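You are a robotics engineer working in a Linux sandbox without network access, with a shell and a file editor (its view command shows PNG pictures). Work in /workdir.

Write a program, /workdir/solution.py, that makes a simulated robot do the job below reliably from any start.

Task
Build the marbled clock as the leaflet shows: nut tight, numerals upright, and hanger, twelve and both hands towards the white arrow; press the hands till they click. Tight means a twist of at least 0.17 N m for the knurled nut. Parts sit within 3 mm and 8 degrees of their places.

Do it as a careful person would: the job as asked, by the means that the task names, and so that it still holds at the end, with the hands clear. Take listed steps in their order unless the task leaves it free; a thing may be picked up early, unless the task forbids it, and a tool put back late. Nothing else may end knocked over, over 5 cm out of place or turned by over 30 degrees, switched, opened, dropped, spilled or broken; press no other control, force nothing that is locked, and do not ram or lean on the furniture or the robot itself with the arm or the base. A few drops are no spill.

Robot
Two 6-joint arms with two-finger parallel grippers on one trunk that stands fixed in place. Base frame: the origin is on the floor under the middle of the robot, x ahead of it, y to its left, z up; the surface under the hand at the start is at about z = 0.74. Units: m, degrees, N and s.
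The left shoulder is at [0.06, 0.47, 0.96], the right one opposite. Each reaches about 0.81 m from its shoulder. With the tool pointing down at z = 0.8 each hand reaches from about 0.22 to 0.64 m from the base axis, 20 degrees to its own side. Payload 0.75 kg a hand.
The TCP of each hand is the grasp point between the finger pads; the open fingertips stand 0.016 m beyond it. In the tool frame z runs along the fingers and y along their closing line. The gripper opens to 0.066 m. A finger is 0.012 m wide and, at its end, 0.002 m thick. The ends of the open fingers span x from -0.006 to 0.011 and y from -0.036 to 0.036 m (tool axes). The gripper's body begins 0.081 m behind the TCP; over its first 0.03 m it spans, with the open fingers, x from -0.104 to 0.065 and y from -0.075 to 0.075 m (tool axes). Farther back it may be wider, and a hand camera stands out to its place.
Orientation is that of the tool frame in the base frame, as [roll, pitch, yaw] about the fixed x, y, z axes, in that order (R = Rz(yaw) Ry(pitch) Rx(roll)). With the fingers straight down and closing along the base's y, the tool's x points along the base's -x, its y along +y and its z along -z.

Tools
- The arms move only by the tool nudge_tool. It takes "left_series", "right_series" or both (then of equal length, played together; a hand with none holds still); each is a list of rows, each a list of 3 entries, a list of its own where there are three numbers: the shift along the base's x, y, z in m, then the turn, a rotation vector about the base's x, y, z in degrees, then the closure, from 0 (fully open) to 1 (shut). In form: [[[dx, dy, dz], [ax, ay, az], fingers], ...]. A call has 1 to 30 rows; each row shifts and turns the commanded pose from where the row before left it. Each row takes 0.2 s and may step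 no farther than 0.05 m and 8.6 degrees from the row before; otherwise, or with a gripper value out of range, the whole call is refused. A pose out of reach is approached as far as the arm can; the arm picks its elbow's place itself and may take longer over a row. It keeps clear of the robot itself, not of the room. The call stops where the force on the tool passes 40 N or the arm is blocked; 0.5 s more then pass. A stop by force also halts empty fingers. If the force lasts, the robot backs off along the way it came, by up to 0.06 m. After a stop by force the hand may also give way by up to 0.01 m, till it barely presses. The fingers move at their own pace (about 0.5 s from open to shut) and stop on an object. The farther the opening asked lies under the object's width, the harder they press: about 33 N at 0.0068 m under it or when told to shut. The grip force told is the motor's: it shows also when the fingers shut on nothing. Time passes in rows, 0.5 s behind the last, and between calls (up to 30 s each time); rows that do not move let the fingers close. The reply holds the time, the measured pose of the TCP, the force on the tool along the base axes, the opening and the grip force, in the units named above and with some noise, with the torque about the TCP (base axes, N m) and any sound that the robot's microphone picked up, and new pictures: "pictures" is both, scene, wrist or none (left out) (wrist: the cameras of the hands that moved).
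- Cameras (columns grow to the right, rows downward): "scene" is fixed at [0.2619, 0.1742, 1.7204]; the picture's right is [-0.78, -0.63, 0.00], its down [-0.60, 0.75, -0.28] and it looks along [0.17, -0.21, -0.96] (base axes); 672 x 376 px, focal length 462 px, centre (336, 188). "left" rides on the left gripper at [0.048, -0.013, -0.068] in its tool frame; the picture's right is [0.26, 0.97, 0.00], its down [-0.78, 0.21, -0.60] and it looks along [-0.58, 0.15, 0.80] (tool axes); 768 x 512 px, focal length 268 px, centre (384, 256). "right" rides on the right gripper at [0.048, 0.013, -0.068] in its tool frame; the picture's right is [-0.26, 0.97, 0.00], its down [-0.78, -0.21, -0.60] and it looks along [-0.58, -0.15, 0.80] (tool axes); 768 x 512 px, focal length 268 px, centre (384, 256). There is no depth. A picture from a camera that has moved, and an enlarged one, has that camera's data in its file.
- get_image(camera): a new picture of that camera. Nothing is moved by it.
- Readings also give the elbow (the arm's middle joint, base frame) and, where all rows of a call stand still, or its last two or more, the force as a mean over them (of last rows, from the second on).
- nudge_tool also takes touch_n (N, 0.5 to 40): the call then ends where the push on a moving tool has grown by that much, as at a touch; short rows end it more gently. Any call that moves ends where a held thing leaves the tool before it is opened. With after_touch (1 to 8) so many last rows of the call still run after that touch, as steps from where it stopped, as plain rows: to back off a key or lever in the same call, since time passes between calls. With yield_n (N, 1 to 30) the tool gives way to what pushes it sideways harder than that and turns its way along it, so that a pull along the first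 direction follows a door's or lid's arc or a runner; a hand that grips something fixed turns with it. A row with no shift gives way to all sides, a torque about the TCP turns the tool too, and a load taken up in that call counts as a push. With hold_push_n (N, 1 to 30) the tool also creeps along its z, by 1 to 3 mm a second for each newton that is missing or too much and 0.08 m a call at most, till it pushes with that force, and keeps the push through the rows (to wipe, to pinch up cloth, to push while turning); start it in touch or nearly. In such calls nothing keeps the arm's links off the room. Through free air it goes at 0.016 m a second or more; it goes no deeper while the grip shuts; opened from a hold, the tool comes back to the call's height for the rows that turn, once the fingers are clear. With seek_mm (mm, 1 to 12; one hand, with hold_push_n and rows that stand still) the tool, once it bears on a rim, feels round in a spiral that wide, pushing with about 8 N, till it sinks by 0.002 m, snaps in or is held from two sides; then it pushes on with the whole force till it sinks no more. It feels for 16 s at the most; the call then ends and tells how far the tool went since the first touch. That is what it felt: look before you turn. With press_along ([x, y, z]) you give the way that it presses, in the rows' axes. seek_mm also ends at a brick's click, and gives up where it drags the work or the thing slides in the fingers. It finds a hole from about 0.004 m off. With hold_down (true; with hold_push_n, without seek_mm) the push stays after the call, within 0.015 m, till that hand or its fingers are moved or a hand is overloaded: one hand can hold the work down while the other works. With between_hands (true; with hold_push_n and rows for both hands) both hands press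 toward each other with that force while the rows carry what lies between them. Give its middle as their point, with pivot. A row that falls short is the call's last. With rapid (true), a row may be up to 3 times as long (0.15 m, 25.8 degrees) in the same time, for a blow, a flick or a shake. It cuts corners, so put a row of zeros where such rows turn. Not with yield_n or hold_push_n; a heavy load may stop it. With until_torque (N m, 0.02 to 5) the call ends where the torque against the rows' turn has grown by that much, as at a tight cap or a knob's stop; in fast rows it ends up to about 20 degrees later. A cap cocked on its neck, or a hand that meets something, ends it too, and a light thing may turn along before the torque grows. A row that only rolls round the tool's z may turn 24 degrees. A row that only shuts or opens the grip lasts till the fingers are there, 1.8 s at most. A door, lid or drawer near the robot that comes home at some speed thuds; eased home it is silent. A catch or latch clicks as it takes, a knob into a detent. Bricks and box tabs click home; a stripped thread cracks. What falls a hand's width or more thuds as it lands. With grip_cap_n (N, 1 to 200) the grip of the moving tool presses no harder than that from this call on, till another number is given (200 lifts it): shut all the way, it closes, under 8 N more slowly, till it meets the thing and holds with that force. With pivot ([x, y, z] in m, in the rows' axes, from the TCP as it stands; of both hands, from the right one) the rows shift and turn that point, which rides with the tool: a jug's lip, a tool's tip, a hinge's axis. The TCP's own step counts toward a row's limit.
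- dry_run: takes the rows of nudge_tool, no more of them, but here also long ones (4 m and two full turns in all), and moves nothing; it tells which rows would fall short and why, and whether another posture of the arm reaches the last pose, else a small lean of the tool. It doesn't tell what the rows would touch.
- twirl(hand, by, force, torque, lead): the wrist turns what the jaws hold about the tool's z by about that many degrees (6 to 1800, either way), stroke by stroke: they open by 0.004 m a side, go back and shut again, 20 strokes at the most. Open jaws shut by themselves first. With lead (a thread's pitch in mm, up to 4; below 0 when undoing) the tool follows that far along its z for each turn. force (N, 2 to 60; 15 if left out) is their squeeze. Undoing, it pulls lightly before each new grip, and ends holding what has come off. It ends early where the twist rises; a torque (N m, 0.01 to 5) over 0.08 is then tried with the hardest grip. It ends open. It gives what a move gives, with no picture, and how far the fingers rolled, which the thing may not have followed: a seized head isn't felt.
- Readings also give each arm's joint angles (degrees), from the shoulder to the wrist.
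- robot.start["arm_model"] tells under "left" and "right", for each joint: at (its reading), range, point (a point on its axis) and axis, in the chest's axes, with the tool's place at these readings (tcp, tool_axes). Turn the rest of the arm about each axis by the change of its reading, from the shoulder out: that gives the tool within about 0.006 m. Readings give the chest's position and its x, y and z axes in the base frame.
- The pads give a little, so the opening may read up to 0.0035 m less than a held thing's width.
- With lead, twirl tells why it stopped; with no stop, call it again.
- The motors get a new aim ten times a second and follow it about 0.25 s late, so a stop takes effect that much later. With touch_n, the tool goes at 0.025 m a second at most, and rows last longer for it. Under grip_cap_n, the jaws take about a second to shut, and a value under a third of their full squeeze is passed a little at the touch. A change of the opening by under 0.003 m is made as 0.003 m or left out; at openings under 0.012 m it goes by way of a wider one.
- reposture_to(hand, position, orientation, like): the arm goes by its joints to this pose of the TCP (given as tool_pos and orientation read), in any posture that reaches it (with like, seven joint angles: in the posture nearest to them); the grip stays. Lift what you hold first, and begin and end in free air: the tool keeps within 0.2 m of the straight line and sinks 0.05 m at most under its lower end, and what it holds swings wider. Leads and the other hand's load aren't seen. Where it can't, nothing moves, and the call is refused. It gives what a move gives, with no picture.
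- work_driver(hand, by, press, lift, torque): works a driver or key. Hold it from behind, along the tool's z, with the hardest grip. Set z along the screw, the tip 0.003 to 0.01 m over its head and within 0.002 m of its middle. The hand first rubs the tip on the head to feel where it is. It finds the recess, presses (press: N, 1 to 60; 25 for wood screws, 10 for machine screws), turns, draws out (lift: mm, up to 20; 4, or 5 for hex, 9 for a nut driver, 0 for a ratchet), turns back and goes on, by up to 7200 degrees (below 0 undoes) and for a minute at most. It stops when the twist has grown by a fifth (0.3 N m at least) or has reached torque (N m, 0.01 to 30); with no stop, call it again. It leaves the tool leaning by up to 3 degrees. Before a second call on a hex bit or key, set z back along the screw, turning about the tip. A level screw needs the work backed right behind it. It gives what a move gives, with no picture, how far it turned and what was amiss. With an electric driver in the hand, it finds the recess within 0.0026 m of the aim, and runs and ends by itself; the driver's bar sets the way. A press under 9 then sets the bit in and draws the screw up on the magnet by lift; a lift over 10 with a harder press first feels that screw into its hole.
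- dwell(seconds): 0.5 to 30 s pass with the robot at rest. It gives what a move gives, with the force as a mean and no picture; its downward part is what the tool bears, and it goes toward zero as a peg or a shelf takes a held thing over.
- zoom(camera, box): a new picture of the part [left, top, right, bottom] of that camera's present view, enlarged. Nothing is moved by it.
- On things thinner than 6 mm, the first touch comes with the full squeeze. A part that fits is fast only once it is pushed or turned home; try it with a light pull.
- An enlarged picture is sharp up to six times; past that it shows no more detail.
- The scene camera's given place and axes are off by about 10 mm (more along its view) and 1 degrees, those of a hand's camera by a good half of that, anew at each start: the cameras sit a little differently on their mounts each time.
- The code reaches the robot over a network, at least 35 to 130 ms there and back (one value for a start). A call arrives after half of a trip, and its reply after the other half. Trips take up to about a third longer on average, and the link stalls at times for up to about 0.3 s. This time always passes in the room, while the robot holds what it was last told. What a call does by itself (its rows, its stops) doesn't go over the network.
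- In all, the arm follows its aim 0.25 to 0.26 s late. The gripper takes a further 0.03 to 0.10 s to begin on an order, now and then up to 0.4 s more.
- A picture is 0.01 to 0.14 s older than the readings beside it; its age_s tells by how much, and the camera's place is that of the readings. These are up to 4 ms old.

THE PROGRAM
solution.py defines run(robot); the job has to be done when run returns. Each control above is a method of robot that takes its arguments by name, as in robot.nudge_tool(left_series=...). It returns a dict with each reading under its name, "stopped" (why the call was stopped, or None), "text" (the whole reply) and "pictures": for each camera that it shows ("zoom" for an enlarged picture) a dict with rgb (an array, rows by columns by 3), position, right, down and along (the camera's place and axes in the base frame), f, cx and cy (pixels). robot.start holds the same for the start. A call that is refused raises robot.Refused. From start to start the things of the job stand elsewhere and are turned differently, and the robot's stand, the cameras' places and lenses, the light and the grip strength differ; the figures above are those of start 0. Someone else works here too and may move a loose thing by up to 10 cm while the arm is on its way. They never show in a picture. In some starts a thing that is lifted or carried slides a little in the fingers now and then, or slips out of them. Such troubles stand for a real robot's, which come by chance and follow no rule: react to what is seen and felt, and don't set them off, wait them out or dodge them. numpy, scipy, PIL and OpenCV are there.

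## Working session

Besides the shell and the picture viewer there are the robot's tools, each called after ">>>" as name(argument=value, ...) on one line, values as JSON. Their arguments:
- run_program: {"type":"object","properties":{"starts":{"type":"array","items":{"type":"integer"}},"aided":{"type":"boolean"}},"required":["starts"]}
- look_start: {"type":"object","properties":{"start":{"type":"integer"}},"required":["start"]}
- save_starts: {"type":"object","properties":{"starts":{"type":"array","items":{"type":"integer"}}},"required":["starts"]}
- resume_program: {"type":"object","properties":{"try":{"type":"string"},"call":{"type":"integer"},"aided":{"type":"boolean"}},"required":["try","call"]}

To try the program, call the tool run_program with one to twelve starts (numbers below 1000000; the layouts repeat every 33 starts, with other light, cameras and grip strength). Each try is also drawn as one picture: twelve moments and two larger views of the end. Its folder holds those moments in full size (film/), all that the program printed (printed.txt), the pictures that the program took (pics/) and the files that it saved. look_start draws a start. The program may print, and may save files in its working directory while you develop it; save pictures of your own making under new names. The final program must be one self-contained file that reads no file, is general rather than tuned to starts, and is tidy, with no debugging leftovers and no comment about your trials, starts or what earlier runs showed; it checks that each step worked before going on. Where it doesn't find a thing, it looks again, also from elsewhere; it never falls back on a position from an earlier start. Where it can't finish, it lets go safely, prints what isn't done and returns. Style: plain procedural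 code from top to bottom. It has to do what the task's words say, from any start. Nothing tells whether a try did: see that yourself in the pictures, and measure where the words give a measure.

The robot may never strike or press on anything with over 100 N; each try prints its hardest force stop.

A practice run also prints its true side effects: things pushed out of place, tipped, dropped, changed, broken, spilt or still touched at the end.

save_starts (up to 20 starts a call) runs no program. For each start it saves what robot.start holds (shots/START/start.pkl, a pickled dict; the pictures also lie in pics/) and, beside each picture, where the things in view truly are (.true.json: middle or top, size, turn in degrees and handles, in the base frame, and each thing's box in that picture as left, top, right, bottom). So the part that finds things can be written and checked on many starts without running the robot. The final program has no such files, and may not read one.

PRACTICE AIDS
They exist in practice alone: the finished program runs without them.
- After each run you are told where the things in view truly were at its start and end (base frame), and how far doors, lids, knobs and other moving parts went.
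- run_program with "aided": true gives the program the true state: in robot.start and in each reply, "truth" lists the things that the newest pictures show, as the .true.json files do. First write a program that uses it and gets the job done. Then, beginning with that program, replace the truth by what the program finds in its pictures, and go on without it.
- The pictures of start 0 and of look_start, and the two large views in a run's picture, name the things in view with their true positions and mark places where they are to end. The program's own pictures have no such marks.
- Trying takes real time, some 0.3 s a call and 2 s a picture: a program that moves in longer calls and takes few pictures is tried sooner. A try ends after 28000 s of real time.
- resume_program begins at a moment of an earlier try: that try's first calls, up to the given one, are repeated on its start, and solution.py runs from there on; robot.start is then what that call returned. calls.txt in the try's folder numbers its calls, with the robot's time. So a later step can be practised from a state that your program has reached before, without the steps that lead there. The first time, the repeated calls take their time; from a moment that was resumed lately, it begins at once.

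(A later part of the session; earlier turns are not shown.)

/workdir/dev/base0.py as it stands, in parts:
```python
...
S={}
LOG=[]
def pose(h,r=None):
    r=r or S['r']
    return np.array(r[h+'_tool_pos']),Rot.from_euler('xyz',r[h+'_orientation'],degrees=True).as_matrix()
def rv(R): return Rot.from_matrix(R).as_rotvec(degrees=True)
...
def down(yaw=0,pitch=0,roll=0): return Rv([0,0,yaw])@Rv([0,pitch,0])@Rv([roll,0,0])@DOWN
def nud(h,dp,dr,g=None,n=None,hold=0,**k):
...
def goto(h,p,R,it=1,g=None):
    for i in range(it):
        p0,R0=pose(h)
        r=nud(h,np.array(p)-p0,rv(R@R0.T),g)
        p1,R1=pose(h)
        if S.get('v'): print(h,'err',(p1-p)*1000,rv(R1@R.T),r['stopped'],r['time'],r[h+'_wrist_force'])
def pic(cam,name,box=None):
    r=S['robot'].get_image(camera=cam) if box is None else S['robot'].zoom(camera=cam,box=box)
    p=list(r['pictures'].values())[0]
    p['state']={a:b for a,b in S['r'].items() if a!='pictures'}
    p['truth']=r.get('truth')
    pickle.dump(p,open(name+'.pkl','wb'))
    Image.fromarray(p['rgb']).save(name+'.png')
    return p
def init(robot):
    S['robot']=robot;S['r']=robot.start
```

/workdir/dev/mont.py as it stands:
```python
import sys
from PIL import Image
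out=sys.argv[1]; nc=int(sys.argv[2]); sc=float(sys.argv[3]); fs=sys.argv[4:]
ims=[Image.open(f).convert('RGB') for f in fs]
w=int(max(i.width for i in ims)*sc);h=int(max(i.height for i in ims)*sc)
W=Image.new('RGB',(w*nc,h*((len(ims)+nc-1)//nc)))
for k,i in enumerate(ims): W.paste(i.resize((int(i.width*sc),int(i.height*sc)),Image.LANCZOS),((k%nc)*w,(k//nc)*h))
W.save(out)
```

View /workdir/pics/a.png

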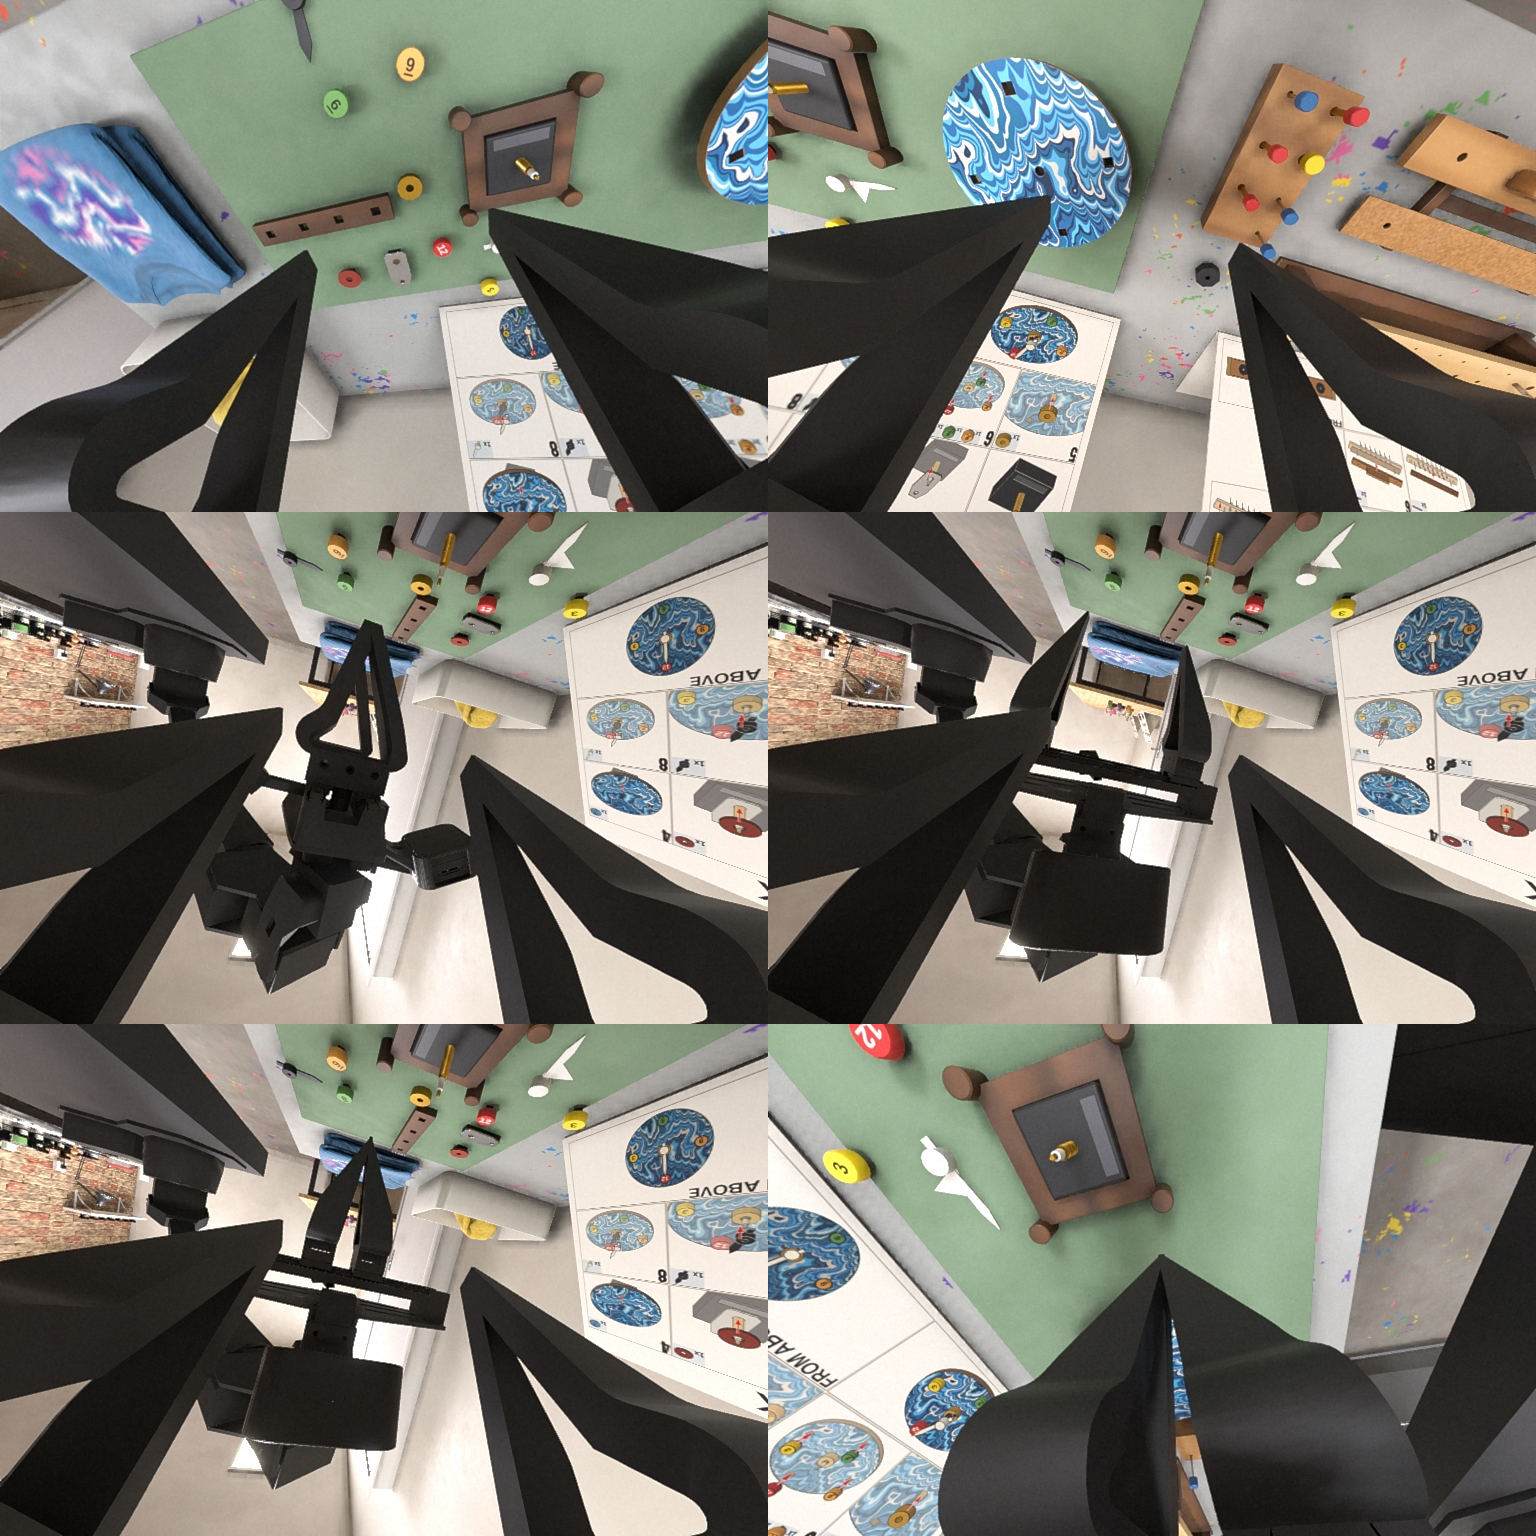

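```bash
cd /workdir; cat >> dev/base0.py <<'E'
def proj(p,X):
    d=np.asarray(X)-p['position']; z=d@p['along']
    return np.stack([p['cx']+p['f']*(d@p['right'])/z,p['cy']+p['f']*(d@p['down'])/z],-1)
def zoom_at(cam,name,X,w):
    p=pic(cam,name+'_full')
    u,v=proj(p,X); 
    H,W=p['rgb'].shape[:2]
    h=w*H/W
    u=np.clip(u,w/2,W-w/2);v=np.clip(v,h/2,H-h/2)
    return pic(cam,name,[int(u-w/2),int(v-h/2),int(u+w/2),int(v+h/2)])
def truth(name):
    for t in S['T']:
        if name in t['name']: return t
E
cat dev/base0.py > solution.py; cat >> solution.py <<'E'
def run(robot):
    init(robot)
    T=robot.start['truth']; S['T']=T if isinstance(T,list) else T['things']
    print(type(T), [t['name'] for t in S['T']])
    goto('left',[0.35,0.45,1.0],down(0),1)
    for nm in ['movement','hanger','washer','nut','hour','minute','six','nine','three']:
        t=truth(nm)
        if t is None: continue
        c=np.array(t['centre'])
        for k,yaw in enumerate([10,80]):
            R=down(yaw)
            p=c+[0,0,0.06]+R@np.array([-0.015,0,0])
            p0,_=pose('right')
            if k==0: goto('right',[p[0],p[1],0.87],R,1)
            p[2]=max(p[2],0.835 if nm=='movement' else 0.80)
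            goto('right',p,R,2)
            zoom_at('right',f'{nm}{k}',c,230)
        nud('right',[0,0,0.05],[0,0,0])
E
```

```text
(no output)
```

>>> run_program(starts=[20,2], aided=true)

```text
start 20: the program ran to its end; ended at 91 s after 91 calls; force stops 0; side effects: none; picture: runs/006_start20/film.png
truly, at the start (base frame, m): clock hanger middle [0.555, -0.185, 0.761], turned -90.0 degrees; rubber washer middle [0.555, -0.25, 0.761], turned 90.0 degrees; marbled clock face middle [0.45, 0.155, 0.786], turned -65.0 degrees; numeral twelve peg middle [0.291, -0.131, 0.76], turned 179.0 degrees; numeral three peg middle [0.422, -0.307, 0.76], turned -117.0 degrees; numeral six peg middle [0.261, -0.187, 0.751], turned 158.0 degrees; numeral nine peg middle [0.337, -0.021, 0.76], turned -159.0 degrees; knurled nut middle [0.373, -0.184, 0.756], turned -127.0 degrees; hour hand middle [0.638, -0.147, 0.744], turned 160.0 degrees; minute hand middle [0.312, -0.251, 0.757], turned 117.0 degrees; clock movement middle [0.45, -0.05, 0.78], turned -90.0 degrees; folded paint shirt middle [0.43, -0.485, 0.771], turned -89.0 degrees; green lesson board middle [0.45, -0.05, 0.761], turned -90.0 degrees; folded paint shirt middle [0.44, -0.481, 0.75], turned -91.0 degrees; thin pin middle [0.336, 0.335, 0.774], turned 90.0 degrees; thick pin middle [0.374, 0.335, 0.774], turned 90.0 degrees
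truly, at the end (base frame, m): clock hanger middle [0.555, -0.185, 0.761], turned -90.0 degrees; rubber washer middle [0.555, -0.25, 0.761], turned 90.0 degrees; marbled clock face middle [0.45, 0.155, 0.786], turned -65.0 degrees; numeral twelve peg middle [0.291, -0.131, 0.76], turned 179.0 degrees; numeral three peg middle [0.422, -0.307, 0.76], turned -117.0 degrees; numeral six peg middle [0.261, -0.187, 0.751], turned 158.0 degrees; numeral nine peg middle [0.337, -0.021, 0.76], turned -159.0 degrees; knurled nut middle [0.373, -0.184, 0.756], turned -127.0 degrees; hour hand middle [0.638, -0.147, 0.744], turned 160.0 degrees; minute hand middle [0.312, -0.251, 0.757], turned 117.0 degrees; folded paint shirt middle [0.43, -0.485, 0.771], turned -89.0 degrees; folded paint shirt middle [0.44, -0.481, 0.75], turned -91.0 degrees; thick pin middle [0.335, 0.374, 0.774], turned 90.0 degrees; thin pin middle [0.416, 0.375, 0.774], turned 90.0 degrees; thin pin middle [0.336, 0.335, 0.774], turned 90.0 degrees; guide peg middle [0.374, 0.375, 0.765], turned 90.0 degrees
<class 'list'> ['clock hanger', 'rubber washer', 'marbled clock face', 'numeral twelve peg', 'numeral three peg', 'numeral six peg', 'numeral nine peg', 'knurled nut', 'hour hand', 'minute hand', 'clock movement', 'folded paint shirt', 'green lesson board', 'folded paint shirt', 'thin pin', 'thick pin']

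start 2: the program ran to its end; ended at 80 s after 91 calls; force stops 0; side effects: none; picture: runs/006_start2/film.png
truly, at the start (base frame, m): clock hanger middle [0.555, -0.085, 0.761], turned -90.0 degrees; rubber washer middle [0.555, -0.15, 0.761], turned 90.0 degrees; marbled clock face middle [0.45, 0.255, 0.786], turned -65.0 degrees; numeral twelve peg middle [0.422, 0.133, 0.76], turned 144.0 degrees; numeral three peg middle [0.444, -0.028, 0.76], turned -34.0 degrees; numeral six peg middle [0.541, -0.233, 0.76], turned 112.0 degrees; numeral nine peg middle [0.365, -0.117, 0.76], turned -4.0 degrees; knurled nut middle [0.324, -0.054, 0.756], turned 29.0 degrees; hour hand middle [0.427, -0.194, 0.756], turned -24.0 degrees; minute hand middle [0.63, -0.164, 0.745], turned -8.0 degrees; folded paint shirt middle [0.43, -0.385, 0.771], turned -89.0 degrees; clock movement middle [0.45, 0.05, 0.78], turned -90.0 degrees; folded paint shirt middle [0.44, -0.381, 0.75], turned -91.0 degrees; green lesson board middle [0.45, 0.05, 0.761], turned -90.0 degrees; thin pin middle [0.336, 0.435, 0.774], turned 90.0 degrees
truly, at the end (base frame, m): clock hanger middle [0.555, -0.085, 0.761], turned -90.0 degrees; rubber washer middle [0.555, -0.15, 0.761], turned 90.0 degrees; marbled clock face middle [0.45, 0.255, 0.786], turned -65.0 degrees; numeral twelve peg middle [0.422, 0.133, 0.76], turned 144.0 degrees; numeral three peg middle [0.444, -0.028, 0.76], turned -34.0 degrees; numeral six peg middle [0.541, -0.233, 0.76], turned 112.0 degrees; numeral nine peg middle [0.365, -0.117, 0.76], turned -4.0 degrees; knurled nut middle [0.324, -0.054, 0.756], turned 29.0 degrees; hour hand middle [0.427, -0.194, 0.756], turned -24.0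 degrees; minute hand middle [0.63, -0.164, 0.745], turned -8.0 degrees; clock movement middle [0.45, 0.05, 0.78], turned -90.0 degrees; green lesson board middle [0.45, 0.05, 0.761], turned -90.0 degrees; thin pin middle [0.336, 0.435, 0.774], turned 90.0 degrees; thick pin middle [0.335, 0.474, 0.774], turned 90.0 degrees; thick pin middle [0.374, 0.435, 0.774], turned 90.0 degrees; thin pin middle [0.416, 0.475, 0.774], turned 90.0 degrees
<class 'list'> ['clock hanger', 'rubber washer', 'marbled clock face', 'numeral twelve peg', 'numeral three peg', 'numeral six peg', 'numeral nine peg', 'knurled nut', 'hour hand', 'minute hand', 'folded paint shirt', 'clock movement', 'folded paint shirt', 'green lesson board', 'thin pin']
```

```bash
cd /workdir/runs/006_start20; B=../006_start2; python3 ../../dev/mont.py ../../pics/a.png 4 0.62 movement0.png movement1.png hanger0.png hanger1.png washer1.png nut0.png hour0.png hour1.png minute0.png minute1.png six0.png six1.png $B/hour0.png $B/hour1.png $B/minute0.png $B/minute1.png
```

```text
(no output)
```

View /workdir/pics/a.png

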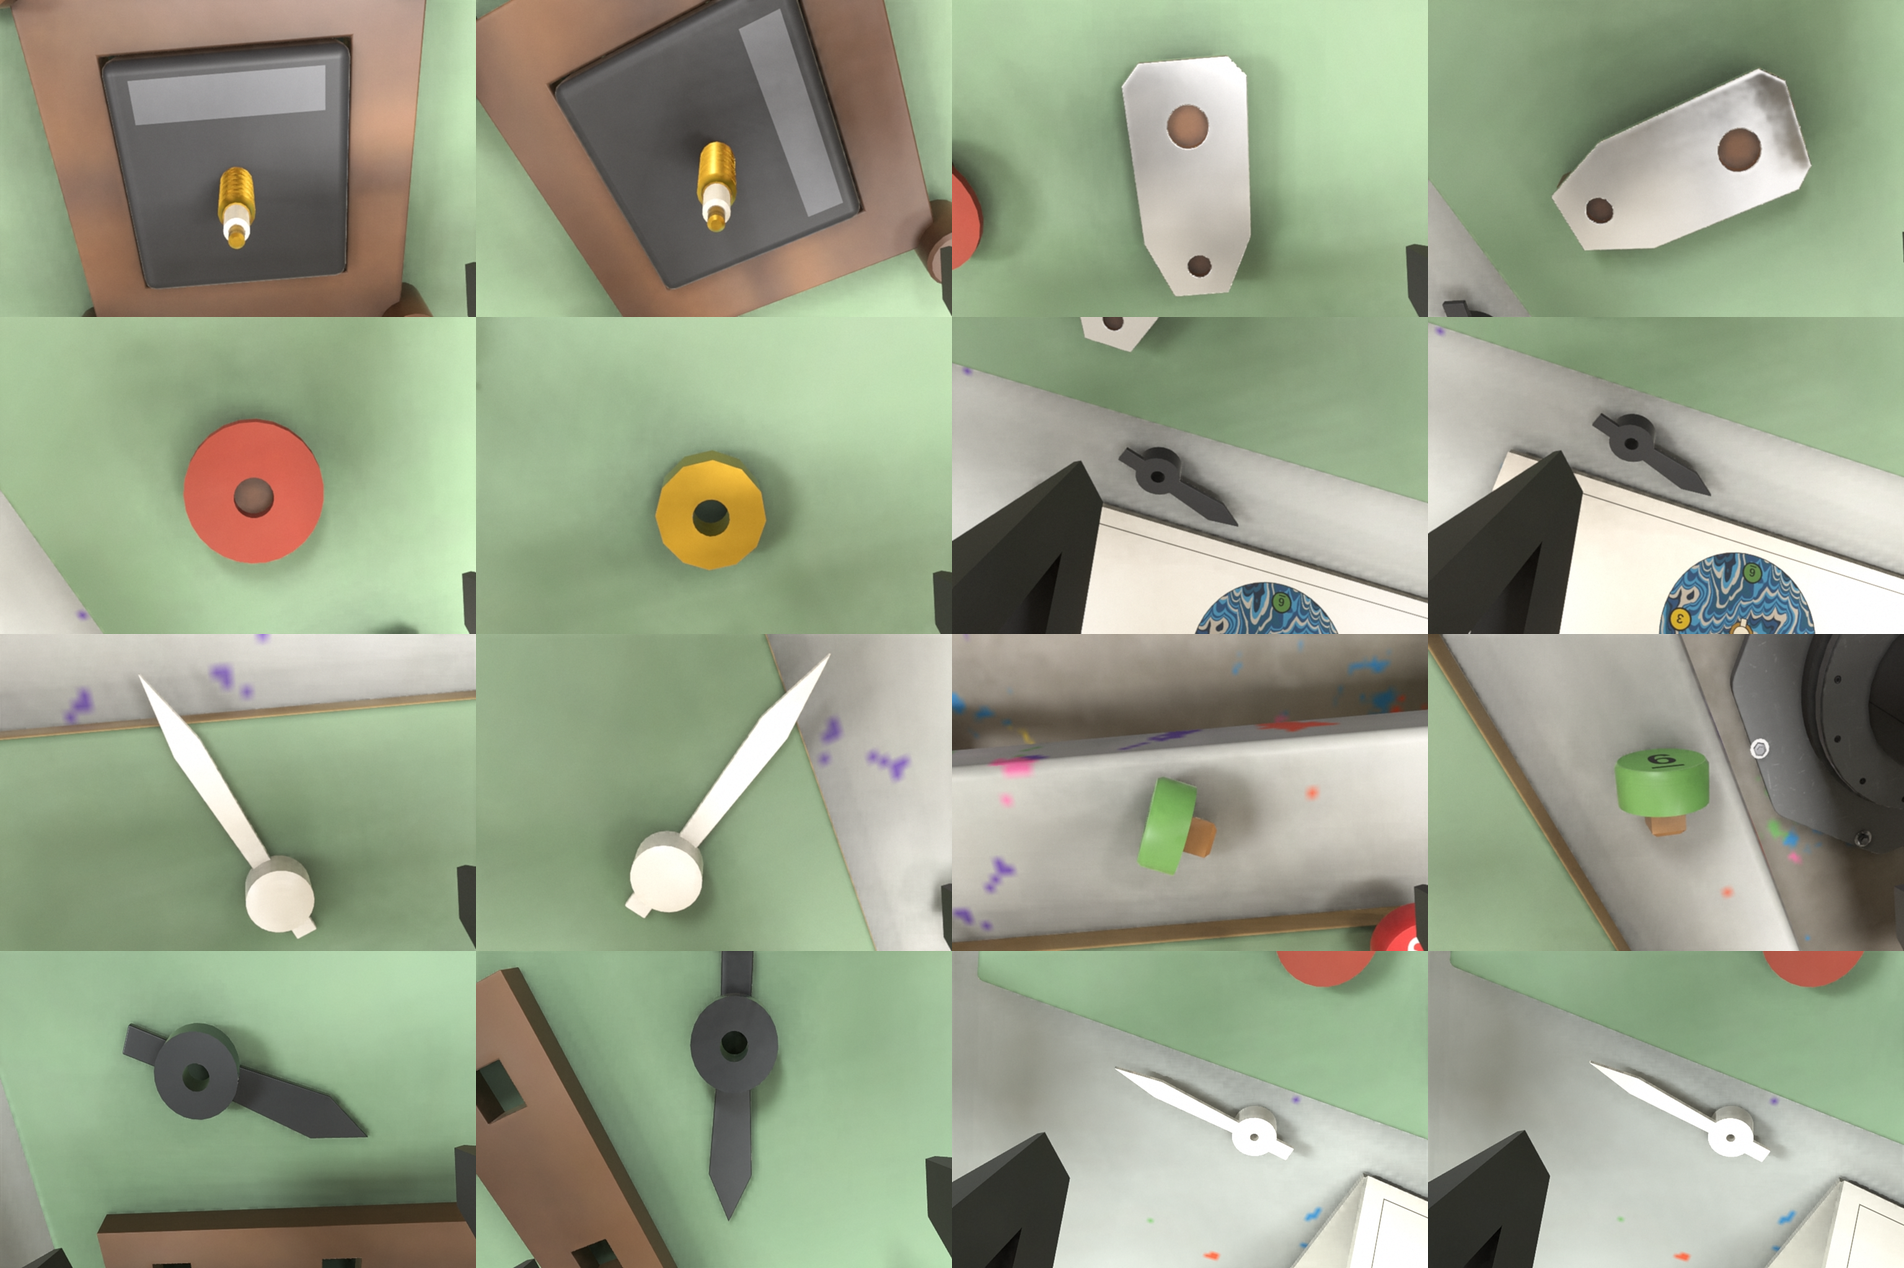

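```bash
cd /workdir
cat > dev/kin.py <<'E'
SIDE={'right':1.0,'left':-1.0}
SHOULDER={'right':np.array([0.06,-0.47,0.96]),'left':np.array([0.06,0.47,0.96])}
UPPER,FORE,HAND,KNEE=0.30585,0.3,0.1997,11.227
def Rx(a): a=np.radians(a);c,s=np.cos(a),np.sin(a);return np.array([[1,0,0],[0,c,-s],[0,s,c]])
def Ry(a): a=np.radians(a);c,s=np.cos(a),np.sin(a);return np.array([[c,0,s],[0,1,0],[-s,0,c]])
def Rz(a): a=np.radians(a);c,s=np.cos(a),np.sin(a);return np.array([[c,-s,0],[s,c,0],[0,0,1]])
def fk(h,q):
    s=SIDE[h]
    A=Rz(s*q[0]);F=A@Ry(q[1]+q[2]-90)
    R=F@Rx(s*q[3])@Ry(q[4])@Rx(s*q[5])@Ry(90)
    return SHOULDER[h]+UPPER*(A@Ry(q[1]+KNEE))[:,2]+FORE*F[:,0]+HAND*R[:,2],R
def ik(h,p,R):
    s=SIDE[h]
    w=p-HAND*R[:,2]-SHOULDER[h]
    r=np.hypot(w[0],w[1]);d=np.hypot(r,w[2])
    if d>UPPER+FORE-1e-4: return None
    az=np.degrees(np.arctan2(w[1],w[0]))
    bend=np.degrees(np.arccos((d*d-UPPER**2-FORE**2)/(2*UPPER*FORE)))
    a=np.degrees(np.arctan2(r,w[2])-np.arccos((d*d+UPPER**2-FORE**2)/(2*UPPER*d)))
    q1=a-KNEE;q2=bend+KNEE
    M=(Rz(az)@Ry(q1+q2-90)).T@R@Ry(-90)
    q4=np.degrees(np.arccos(np.clip(M[0,0],-1,1)))
    q3=np.degrees(np.arctan2(M[1,0],-M[2,0]));q5=np.degrees(np.arctan2(M[0,1],M[0,2]))
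    return np.array([s*az,q1,q2,s*q3,q4,s*q5])
def grip_R(yaw,lean):
    """yaw: heading of the camera side (tool +x); lean: fingers point that far towards the camera side"""
    return Rz(yaw)@Ry(-lean)@np.diag([1.,-1,-1])
TIP=np.array([0.003,0,0.016])
def qread(h,r=None):
    r=r or S['r']; return np.array(r[h+'_joint angles'])[[0,1,3,4,5,6]]
def cmd(h):
    if h+'c' not in S: S[h+'c']=qread(h)
    return S[h+'c']
def play(h,qs,g=None,**k):
    if g is not None: S[h+'g']=g
    g=S.get(h+'g',0)
    p0,R0=fk(h,cmd(h)); rows=[]
    for q in qs:
        p,R=fk(h,q); rows.append([list(p-p0),list(rv(R@R0.T)),g]); p0,R0=p,R
    for i in range(0,len(rows),30):
        S['r']=S['robot'].nudge_tool(**{h+'_series':rows[i:i+30]},**k)
        if S['r']['stopped']: print('STOP',S['r']['stopped'])
    S[h+'c']=np.array(qs[-1])
    LOG.append((h,np.array(qs),{a:b for a,b in S['r'].items() if a!='pictures'}))
def jmove(h,q,g=None):
    q0=cmd(h);n=1
    while True:
        qs=[q0+(q-q0)*(i/n) for i in range(n+1)];P=[fk(h,x) for x in qs]
        if all(np.linalg.norm(b[0]-a[0])<0.04 and np.linalg.norm(rv(b[1]@a[1].T))<8.4 for a,b in zip(P,P[1:])): break
        n+=1
    play(h,qs[1:],g)
def tipq(h,tip,yaw,lean):
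    R=grip_R(yaw,lean); return ik(h,np.array(tip)-R@TIP,R)
E
cat dev/base0.py dev/kin.py > /tmp/t.py; cat >> /tmp/t.py <<'E'
for s in range(4):
    d=pickle.load(open(f'shots/{s}/start.pkl','rb'))
    for h in SIDE:
        q=np.array(d['arm_model'][h]['at'])[[0,1,3,4,5,6]]
        p,R=fk(h,q); p1,R1=pose(h,d)
        c=d['pictures'][h]; C=np.array([c['right'],c['down'],c['along']]).T
        print((p-p1)*1000,rv(R@R1.T),ik(h,p,R)-q, R.T@(c['position']-p)*1000,rv(R.T@C))
print(grip_R(0,30)@(np.array([0.048,0,-0.068])-TIP))
for yaw in range(0,360,30): print(yaw,tipq('right',[0.45,-0.05,0.85],yaw,30))
E
python3 /tmp/t.py
```

```text
[-0.0581 -0.0626 -0.0191] [-0.0467 -0.001   0.0248] [ 0. -0.  0. -0. -0. -0.] [ 47.5812  12.178  -67.9414] [-25.6974 -33.434  100.8774]
[-0.1303 -0.3321  0.0422] [ 0.0079  0.0069 -0.0163] [ 0.  0. -0. -0.  0.  0.] [ 46.6927 -12.034  -67.6726] [-31.1729 -24.0245  72.4177]
[0.0393 0.0866 0.1426] [-0.0362  0.0705  0.0828] [ 0. -0.  0. -0. -0.  0.] [ 47.2376  13.1737 -68.1774] [-25.6615 -33.4304 100.8525]
[-0.0703  0.152   0.0098] [ 0.0019  0.0721 -0.0432] [-0. -0.  0. -0. -0. -0.] [ 48.4445 -13.2261 -67.5697] [-31.1464 -24.0139  72.4178]
[-0.0392  0.055   0.108 ] [0.0222 0.0472 0.0098] [-0.  0.  0. -0. -0. -0.] [ 47.6971  12.8738 -68.1753] [-25.7848 -33.4155 100.809 ]
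[ 0.0258 -0.1122  0.0866] [ 0.011   0.0154 -0.0025] [ 0.  0.  0. -0. -0.  0.] [ 46.8967 -13.219  -67.8021] [-31.2469 -24.0337  72.3704]
[0.0034 0.0503 0.203 ] [0.0274 0.0012 0.0713] [-0. -0.  0.  0.  0.  0.] [ 47.5698  12.7954 -68.2656] [-25.6271 -33.3843 100.8066]
[-0.2328 -0.0038 -0.1143] [-0.0048  0.0576 -0.0024] [ 0.  0.  0. -0. -0.  0.] [ 47.3654 -13.6248 -67.4471] [-31.1393 -23.9616  72.3681]
[-0.003   0.      0.0952]
0 [  56.3523   37.9874   76.5295  -31.7363   52.3069 -106.83  ]
30 [  51.0989   31.6728   88.0512  -19.0657   33.4364 -145.4347]
60 [ 44.0937  31.2407  88.8278  15.0804  31.7823 153.2355]
90 [ 38.4398  36.7632  78.787   31.1762  49.1587 110.9177]
120 [36.0736 47.8137 58.0562 31.2748 73.2794 87.0919]
150 None
180 None
210 None
240 None
270 None
300 None
330 [ 58.2263  49.9084  54.046  -30.8488  77.0641 -84.4322]
```

```bash
cd /workdir; cat dev/base0.py dev/kin.py > solution.py; cat >> solution.py <<'E'
import time
def run(robot):
    init(robot)
    t0=time.time()
    jmove('left',tipq('left',[0.35,0.55,0.98],-30,0))
    n=0
    for h,L in (('right',[([0.40,-0.1,1.0],15,30),([0.40,-0.1,0.92],15,30),([0.42,-0.05,0.87],15,30),([0.45,-0.05,0.84],20,30),([0.45,-0.05,0.815],20,30),([0.45,-0.05,0.85],-10,30),([0.40,-0.02,0.85],-40,30),
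                      ([0.40,-0.1,0.85],-90,30),([0.40,-0.1,0.9],-120,10),([0.38,-0.05,0.9],180,0),([0.40,-0.05,0.87],130,20),([0.45,-0.05,0.84],90,30),([0.45,0.05,0.86],75,35),([0.53,-0.19,0.83],60,30),([0.43,-0.22,0.83],70,30),([0.33,-0.25,0.85],90,30),([0.3,-0.45,1.0],90,0)]),
                ('left',[([0.40,0.1,1.0],-15,30),([0.40,0.15,0.9],-15,30),([0.43,0.155,0.84],-10,30),([0.43,0.155,0.84],30,30),([0.40,0.1,0.86],70,20),([0.40,0.12,0.87],180,0),([0.43,0.155,0.84],-100,30),([0.43,0.0,0.86],-75,35),([0.45,-0.05,0.84],-70,35)])):
        for tip,yaw,lean in L:
            q=tipq(h,tip,yaw,lean)
            if q is None: print('no',tip,yaw); continue
            q0=cmd(h)
            if abs(q[5]-q0[5])>100:
                u=q0.copy();u[1]-=12;jmove(h,u);u=q.copy();u[1]-=12;jmove(h,u)
            jmove(h,q)
            play(h,[q,q])
            p,R=pose(h)
            print(h,n,q,ik(h,p,R)-q,(p-fk(h,q)[0])*1000,S['r']['time'],time.time()-t0)
            pic(h,f'c{n:02d}'); n+=1
    pickle.dump(LOG,open('log.pkl','wb'))
E
```

```text
(no output)
```

>>> run_program(starts=[0,33,66])

```text
start 0: the program ran to its end; ended at 96 s after 84 calls; force stops 0; side effects: none; picture: runs/007_start0/film.png
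truly, at the start (base frame, m): clock hanger middle [0.555, -0.185, 0.761], turned -90.0 degrees; rubber washer middle [0.555, -0.25, 0.761], turned 90.0 degrees; marbled clock face middle [0.45, 0.155, 0.786], turned -65.0 degrees; numeral twelve peg middle [0.531, -0.129, 0.76], turned 15.0 degrees; numeral three peg middle [0.606, -0.08, 0.76], turned -137.0 degrees; numeral six peg middle [0.366, -0.193, 0.76], turned 20.0 degrees; numeral nine peg middle [0.356, -0.129, 0.76], turned 64.0 degrees; knurled nut middle [0.454, -0.15, 0.756], turned -58.0 degrees; hour hand middle [0.307, -0.202, 0.756], turned -98.0 degrees; minute hand middle [0.543, -0.045, 0.757], turned 10.0 degrees; clock movement middle [0.45, -0.05, 0.78], turned -90.0 degrees; green lesson board middle [0.45, -0.05, 0.761], turned -90.0 degrees; thin pin middle [0.336, 0.335, 0.774], turned 90.0 degrees; thick pin middle [0.374, 0.335, 0.774], turned 90.0 degrees; thick pin middle [0.415, 0.336, 0.774], turned 90.0 degrees; folded paint shirt middle [0.43, -0.485, 0.771], turned -89.0 degrees
truly, at the end (base frame, m): clock hanger middle [0.555, -0.185, 0.761], turned -90.0 degrees; rubber washer middle [0.555, -0.25, 0.761], turned 90.0 degrees; marbled clock face middle [0.45, 0.155, 0.786], turned -65.0 degrees; numeral twelve peg middle [0.531, -0.129, 0.76], turned 15.0 degrees; numeral three peg middle [0.606, -0.08, 0.76], turned -137.0 degrees; numeral six peg middle [0.366, -0.193, 0.76], turned 20.0 degrees; numeral nine peg middle [0.356, -0.129, 0.76], turned 64.0 degrees; knurled nut middle [0.454, -0.15, 0.756], turned -58.0 degrees; hour hand middle [0.307, -0.202, 0.756], turned -98.0 degrees; minute hand middle [0.543, -0.045, 0.757], turned 10.0 degrees; clock movement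 middle [0.45, -0.05, 0.78], turned -90.0 degrees; green lesson board middle [0.45, -0.05, 0.761], turned -90.0 degrees; folded paint shirt middle [0.43, -0.485, 0.771], turned -89.0 degrees; folded paint shirt middle [0.44, -0.481, 0.75], turned -91.0 degrees; leaflet middle [0.754, 0.059, 0.873], turned -92.0 degrees; thick pin middle [0.415, 0.336, 0.774], turned 90.0 degrees
7] [-0.5296 -0.0484  1.791 ] 40.7 27.943827629089355
right 11 [ 38.4398  37.6576  79.2612  31.8071  47.9916 109.9642] [ 0.5921  1.3824 -0.4864 -2.5415  1.0022  1.9794] [ -5.2     -2.6019 -14.2564] 43.8 30.21986484527588
right 12 [ 48.0897  44.155   65.07    23.2217  41.1775 139.5272] [ 0.0654 -0.1361  0.4699 -2.0808  1.7021  2.0259] [-3.5887 -7.1618 -5.8857] 46.4 32.362515926361084
right 13 [ 23.963   31.3071  93.2276  31.2785  34.5102 121.1944] [ 0.456   1.1755 -0.5916 -3.4386  1.2157  3.5042] [ -4.601   -2.1218 -11.4564] 49.7 34.649089336395264
right 14 [ 23.7544  18.136  116.6278  44.1992  31.201   98.1172] [ 0.5654  0.5668 -0.4586 -4.3784  0.8579  4.8243] [-4.5752 -2.0411 -6.0564] 52.2 36.73451852798462
right 15 [ 22.0847   5.0297 131.6668  45.3825  40.6091  77.5301] [ 1.125  -0.8673 -0.0323 -3.2372  0.2045  4.2008] [-4.6    -0.3019  1.6436] 54.8 38.67220139503479
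right 16 [  4.0517 -21.7786 120.4014   0.      81.3773  94.0517] [ 1.661   0.2207 -0.0864 -1.2124  0.9837  1.4452] [-3.   2.5 -0.4] 58.3 41.26796555519104
left 17 [  55.6521   11.6476   89.2071  -22.6894   57.6126 -130.7411] [ 0.1658  0.5609 -2.1751  0.2567  3.4349 -0.4468] [-0.863   1.657   5.1436] 71.2 48.657365798950195
left 18 [  51.3181   11.4005  110.1569  -29.3275   37.2001 -123.4117] [ 0.8731  0.7379 -1.8742  1.3798  3.3867 -1.2013] [-4.163  -3.043   0.7436] 73.7 50.65278363227844
left 19 [  48.5533   21.3237  108.5935  -37.0149   31.173  -112.5612] [ 0.6295 -0.08   -0.8753  3.1904  3.5605 -3.1707] [-7.2629  2.1597  0.3436] 76.1 52.47931742668152
left 20 [ 53.4602  31.3565  90.8504 -35.2677  59.3524 -77.7165] [-0.5545 -0.033  -0.9391  1.9536  2.5447 -2.5531] [-1.7218  5.799   2.7436] 78.9 54.58580946922302
left 21 [ 54.625   43.9455  60.1393 -16.36    87.6968 -53.0151] [-0.7576  0.1654 -0.4717  1.2427  1.8685 -1.4849] [-1.1642  5.8914  0.891 ] 82.0 56.67918038368225
left 22 [45.5787 31.3703 77.9886  0.     70.6411 45.5787] [ 0.2397  0.2594  0.9125  0.0773 -0.6772 -0.3882] [-3.6  0.4 -6.7] 86.7 59.8522515296936
left 23 [27.9196 28.1491 96.6289 37.3411 51.659  85.1482] [ 0.707   0.2191 -0.1415 -2.1325 -0.0699  2.0003] [-2.6403  0.2629 -3.9564] 90.8 63.01562261581421
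left 24 [ 45.9009  34.4413  83.1096  29.4296  34.5902 130.5794] [ 0.7951 -0.0242 -0.381  -4.1332  1.3345  4.2206] [-4.7887  1.4618 -2.4857] 93.6 65.66982746124268
left 25 [ 49.1724  44.8381  67.8617  20.3849  35.8374 145.9272] [ 0.4854  0.0165 -0.6374 -3.8686  2.2985  3.6826] [-3.0207  3.967  -2.0857] 95.9 67.72630572319031

start 33: the program ran to its end; ended at 95 s after 84 calls; force stops 0; side effects: none; picture: runs/007_start33/film.png
truly, at the start (base frame, m): clock hanger middle [0.555, -0.185, 0.761], turned -90.0 degrees; rubber washer middle [0.555, -0.25, 0.761], turned 90.0 degrees; marbled clock face middle [0.45, 0.155, 0.786], turned -65.0 degrees; numeral twelve peg middle [0.531, -0.129, 0.76], turned 15.0 degrees; numeral three peg middle [0.606, -0.08, 0.76], turned -137.0 degrees; numeral six peg middle [0.366, -0.193, 0.76], turned 20.0 degrees; numeral nine peg middle [0.356, -0.129, 0.76], turned 64.0 degrees; knurled nut middle [0.454, -0.15, 0.756], turned -58.0 degrees; hour hand middle [0.307, -0.202, 0.756], turned -98.0 degrees; minute hand middle [0.543, -0.045, 0.757], turned 10.0 degrees; thin pin middle [0.336, 0.335, 0.774], turned 90.0 degrees; clock movement middle [0.45, -0.05, 0.78], turned -90.0 degrees; thick pin middle [0.374, 0.335, 0.774], turned 90.0 degrees; green lesson board middle [0.45, -0.05, 0.761], turned -90.0 degrees; thick pin middle [0.335, 0.374, 0.774], turned 90.0 degrees; guide peg middle [0.374, 0.375, 0.765], turned 90.0 degrees
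truly, at the end (base frame, m): marbled clock face middle [0.45, 0.155, 0.786], turned -65.0 degrees; numeral twelve peg middle [0.531, -0.129, 0.76], turned 15.0 degrees; numeral three peg middle [0.606, -0.08, 0.76], turned -137.0 degrees; numeral six peg middle [0.366, -0.193, 0.76], turned 20.0 degrees; numeral nine peg middle [0.356, -0.129, 0.76], turned 64.0 degrees; knurled nut middle [0.454, -0.15, 0.756], turned -58.0 degrees; hour hand middle [0.307, -0.202, 0.756], turned -98.0 degrees; minute hand middle [0.543, -0.045, 0.757], turned 10.0 degrees; clock movement middle [0.45, -0.05, 0.78], turned -90.0 degrees; green lesson board middle [0.45, -0.05, 0.761], turned -90.0 degrees; folded paint shirt middle [0.43, -0.485, 0.771], turned -89.0 degrees; folded paint shirt middle [0.44, -0.481, 0.75], turned -91.0 degrees; leaflet middle [0.754, 0.059, 0.873], turned -92.0 degrees; thick pin middle [0.415, 0.336, 0.774], turned 90.0 degrees; thick pin middle [0.374, 0.335, 0.774], turned 90.0 degrees; thin pin middle [0.336, 0.335, 0.774], turned 90.0 degrees
9289] [-0.9296 -0.0484 -0.009 ] 40.2 27.218098878860474
right 11 [ 38.4398  37.6576  79.2612  31.8071  47.9916 109.9642] [ 0.6894  1.4505 -0.4736 -2.4743  0.7161  2.0786] [ -5.2     -1.6019 -14.7564] 43.5 29.744374990463257
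right 12 [ 48.0897  44.155   65.07    23.2217  41.1775 139.5272] [ 0.1303  0.9614 -1.3055 -2.4091  2.3006  1.8957] [-0.9887 -3.4618 -7.3857] 46.0 31.79051446914673
right 13 [ 23.963   31.3071  93.2276  31.2785  34.5102 121.1944] [ 0.5563  1.7918 -1.1794 -3.2259  1.355   3.3242] [ -3.601   -0.0218 -13.8564] 49.2 33.9916877746582
right 14 [ 23.7544  18.136  116.6278  44.1992  31.201   98.1172] [ 0.7791  0.9374 -0.8791 -4.1725  0.5985  4.5867] [-2.6752  0.3589 -6.5564] 51.7 36.03840684890747
right 15 [ 22.0847   5.0297 131.6668  45.3825  40.6091  77.5301] [ 0.8761 -0.0432 -0.4545 -2.7913 -0.0179  3.2022] [-1.4    -0.1019 -0.8564] 54.1 37.929285764694214
right 16 [  4.0517 -21.7786 120.4014   0.      81.3773  94.0517] [ 1.3666  0.2225 -0.0575 -0.7369  0.7001  0.8793] [-2.2  3.  -0.6] 57.6 40.49791240692139
left 17 [  55.6521   11.6476   89.2071  -22.6894   57.6126 -130.7411] [ 0.2782  1.3897 -2.5598  0.4842  3.7538 -0.6814] [-1.263  -0.243  -0.0564] 70.5 47.96284055709839
left 18 [  51.3181   11.4005  110.1569  -29.3275   37.2001 -123.4117] [ 0.4546  1.2497 -1.9732  1.4388  3.5925 -1.7708] [-2.063  -0.143  -2.9564] 72.9 49.99168920516968
left 19 [  48.5533   21.3237  108.5935  -37.0149   31.173  -112.5612] [ 0.1341  0.0746 -1.2893  3.2993  3.6106 -3.9536] [-3.2629  3.5597  1.1436] 75.2 51.82657718658447
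left 20 [ 53.4602  31.3565  90.8504 -35.2677  59.3524 -77.7165] [-0.6133  0.3117 -1.2364  2.0953  2.7047 -2.5653] [-1.3218  5.699   1.1436] 78.0 53.89495062828064
left 21 [ 54.625   43.9455  60.1393 -16.36    87.6968 -53.0151] [-0.8435  0.6533 -1.247   1.2574  2.1443 -1.2649] [0.4358 4.8914 0.191 ] 81.0 55.936500549316406
left 22 [45.5787 31.3703 77.9886  0.     70.6411 45.5787] [ 0.1233  0.558   0.5964  0.2239 -0.6585 -0.8552] [-2.4 -0.1 -7.7] 85.7 58.872382402420044
left 23 [27.9196 28.1491 96.6289 37.3411 51.659  85.1482] [ 0.6798  0.4272 -0.164  -2.0529 -0.1035  2.019 ] [-2.6403  0.3629 -5.4564] 89.7 61.75052261352539
left 24 [ 45.9009  34.4413  83.1096  29.4296  34.5902 130.5794] [ 0.298  -0.1734 -0.2552 -3.7686  1.867   3.4286] [-3.0887  5.0618 -2.1857] 92.5 64.06053638458252
left 25 [ 49.1724  44.8381  67.8617  20.3849  35.8374 145.9272] [ 0.5065  0.0397 -0.2521 -3.9285  1.6013  3.7635] [-2.6207  4.167  -3.7857] 94.9 66.2137701511383

start 66: the program ran to its end; ended at 95 s after 84 calls; force stops 0; side effects: none; picture: runs/007_start66/film.png
truly, at the start (base frame, m): clock hanger middle [0.555, -0.185, 0.761], turned -90.0 degrees; rubber washer middle [0.555, -0.25, 0.761], turned 90.0 degrees; marbled clock face middle [0.45, 0.155, 0.786], turned -65.0 degrees; numeral twelve peg middle [0.531, -0.129, 0.76], turned 15.0 degrees; numeral three peg middle [0.606, -0.08, 0.76], turned -137.0 degrees; numeral six peg middle [0.366, -0.193, 0.76], turned 20.0 degrees; numeral nine peg middle [0.356, -0.129, 0.76], turned 64.0 degrees; knurled nut middle [0.454, -0.15, 0.756], turned -58.0 degrees; hour hand middle [0.307, -0.202, 0.756], turned -98.0 degrees; minute hand middle [0.543, -0.045, 0.757], turned 10.0 degrees; clock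 movement middle [0.45, -0.05, 0.78], turned -90.0 degrees; green lesson board middle [0.45, -0.05, 0.761], turned -90.0 degrees; folded paint shirt middle [0.43, -0.485, 0.771], turned -89.0 degrees; folded paint shirt middle [0.44, -0.481, 0.75], turned -91.0 degrees; thin pin middle [0.336, 0.335, 0.774], turned 90.0 degrees; thick pin middle [0.374, 0.335, 0.774], turned 90.0 degrees
truly, at the end (base frame, m): clock hanger middle [0.555, -0.185, 0.761], turned -90.0 degrees; rubber washer middle [0.555, -0.25, 0.761], turned 90.0 degrees; marbled clock face middle [0.45, 0.155, 0.786], turned -65.0 degrees; numeral twelve peg middle [0.531, -0.129, 0.76], turned 15.0 degrees; numeral three peg middle [0.606, -0.08, 0.76], turned -137.0 degrees; numeral six peg middle [0.366, -0.193, 0.76], turned 20.0 degrees; numeral nine peg middle [0.356, -0.129, 0.76], turned 64.0 degrees; knurled nut middle [0.454, -0.15, 0.756], turned -58.0 degrees; hour hand middle [0.307, -0.202, 0.756], turned -98.0 degrees; minute hand middle [0.543, -0.045, 0.757], turned 10.0 degrees; clock movement middle [0.45, -0.05, 0.78], turned -90.0 degrees; green lesson board middle [0.45, -0.05, 0.761], turned -90.0 degrees; folded paint shirt middle [0.43, -0.485, 0.771], turned -89.0 degrees; folded paint shirt middle [0.44, -0.481, 0.75], turned -91.0 degrees; leaflet middle [0.754, 0.059, 0.873], turned -92.0 degrees; thick pin middle [0.415, 0.336, 0.774], turned 90.0 degrees
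8] [-1.4296 -0.9484 -2.809 ] 40.4 27.192591428756714
right 11 [ 38.4398  37.6576  79.2612  31.8071  47.9916 109.9642] [ 0.6236  1.7287 -0.8582 -2.5295  1.0603  2.0979] [ -4.6     -1.6019 -15.5564] 43.4 29.477826595306396
right 12 [ 48.0897  44.155   65.07    23.2217  41.1775 139.5272] [ 0.3454  0.247  -0.1517 -2.4658  1.896   2.0117] [-4.4887 -4.5618 -6.5857] 45.9 31.58746075630188
right 13 [ 23.963   31.3071  93.2276  31.2785  34.5102 121.1944] [ 0.7032  1.5964 -0.8442 -3.7295  1.0808  3.7393] [ -4.701   -0.4218 -14.0564] 49.1 33.833402156829834
right 14 [ 23.7544  18.136  116.6278  44.1992  31.201   98.1172] [ 0.9154  0.8679 -0.9068 -4.1844  0.433   4.4836] [-2.3752  1.2589 -5.8564] 51.6 35.921459436416626
right 15 [ 22.0847   5.0297 131.6668  45.3825  40.6091  77.5301] [ 1.284   0.3229 -0.7873 -3.0301 -0.2121  3.818 ] [-0.8     1.8981 -1.8564] 54.1 37.86713933944702
right 16 [  4.0517 -21.7786 120.4014   0.      81.3773  94.0517] [ 1.2507  0.5776  0.0238 -0.8126  0.571   0.8814] [-1.7  2.3 -2.5] 57.5 40.38221836090088
left 17 [  55.6521   11.6476   89.2071  -22.6894   57.6126 -130.7411] [ 0.1873  0.8025 -2.7026  0.5537  4.3666 -0.7695] [-1.663   2.057   5.1436] 70.3 47.68695688247681
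left 18 [  51.3181   11.4005  110.1569  -29.3275   37.2001 -123.4117] [ 0.4609  0.9726 -2.0713  1.7908  3.9814 -1.7956] [-2.663   0.157  -0.8564] 72.8 49.75796818733215
left 19 [  48.5533   21.3237  108.5935  -37.0149   31.173  -112.5612] [ 0.4111 -0.3435 -1.0183  3.0185  3.8033 -3.0762] [-5.0629  3.3597  3.2436] 75.0 51.52291941642761
left 20 [ 53.4602  31.3565  90.8504 -35.2677  59.3524 -77.7165] [-0.6724  0.1657 -1.373   2.2833  2.84   -2.5834] [-1.0218  5.499   2.7436] 78.0 53.70078372955322
left 21 [ 54.625   43.9455  60.1393 -16.36    87.6968 -53.0151] [-0.8912  0.3392 -0.9003  1.2817  1.9919 -1.4934] [0.3358 5.5914 1.291 ] 81.0 55.76719069480896
left 22 [45.5787 31.3703 77.9886  0.     70.6411 45.5787] [ 0.0488  0.284   0.5651  0.0754 -0.2128 -0.5786] [-2.3  1.4 -5.2] 85.8 58.952091693878174
left 23 [27.9196 28.1491 96.6289 37.3411 51.659  85.1482] [ 0.4805  0.0429  0.1299 -2.1049  0.1172  2.0048] [-3.2403  2.3629 -3.7564] 89.8 61.860719442367554
left 24 [ 45.9009  34.4413  83.1096  29.4296  34.5902 130.5794] [ 0.3717 -0.8316  0.4178 -3.9278  1.4656  3.7845] [-4.0887  6.1618  0.6143] 92.6 64.16161298751831
left 25 [ 49.1724  44.8381  67.8617  20.3849  35.8374 145.9272] [ 0.316  -0.5011  0.1248 -3.5756  2.1356  3.1812] [-3.3207  6.467  -0.9857] 94.8 66.16372108459473
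```

```bash
cd /workdir/runs/007_start0; python3 ../../dev/mont.py ../../pics/a.png 4 0.62 c00.png c01.png c02.png c04.png c06.png c07.png c09.png c12.png c13.png c17.png c19.png c25.png
```

```text
(no output)
```

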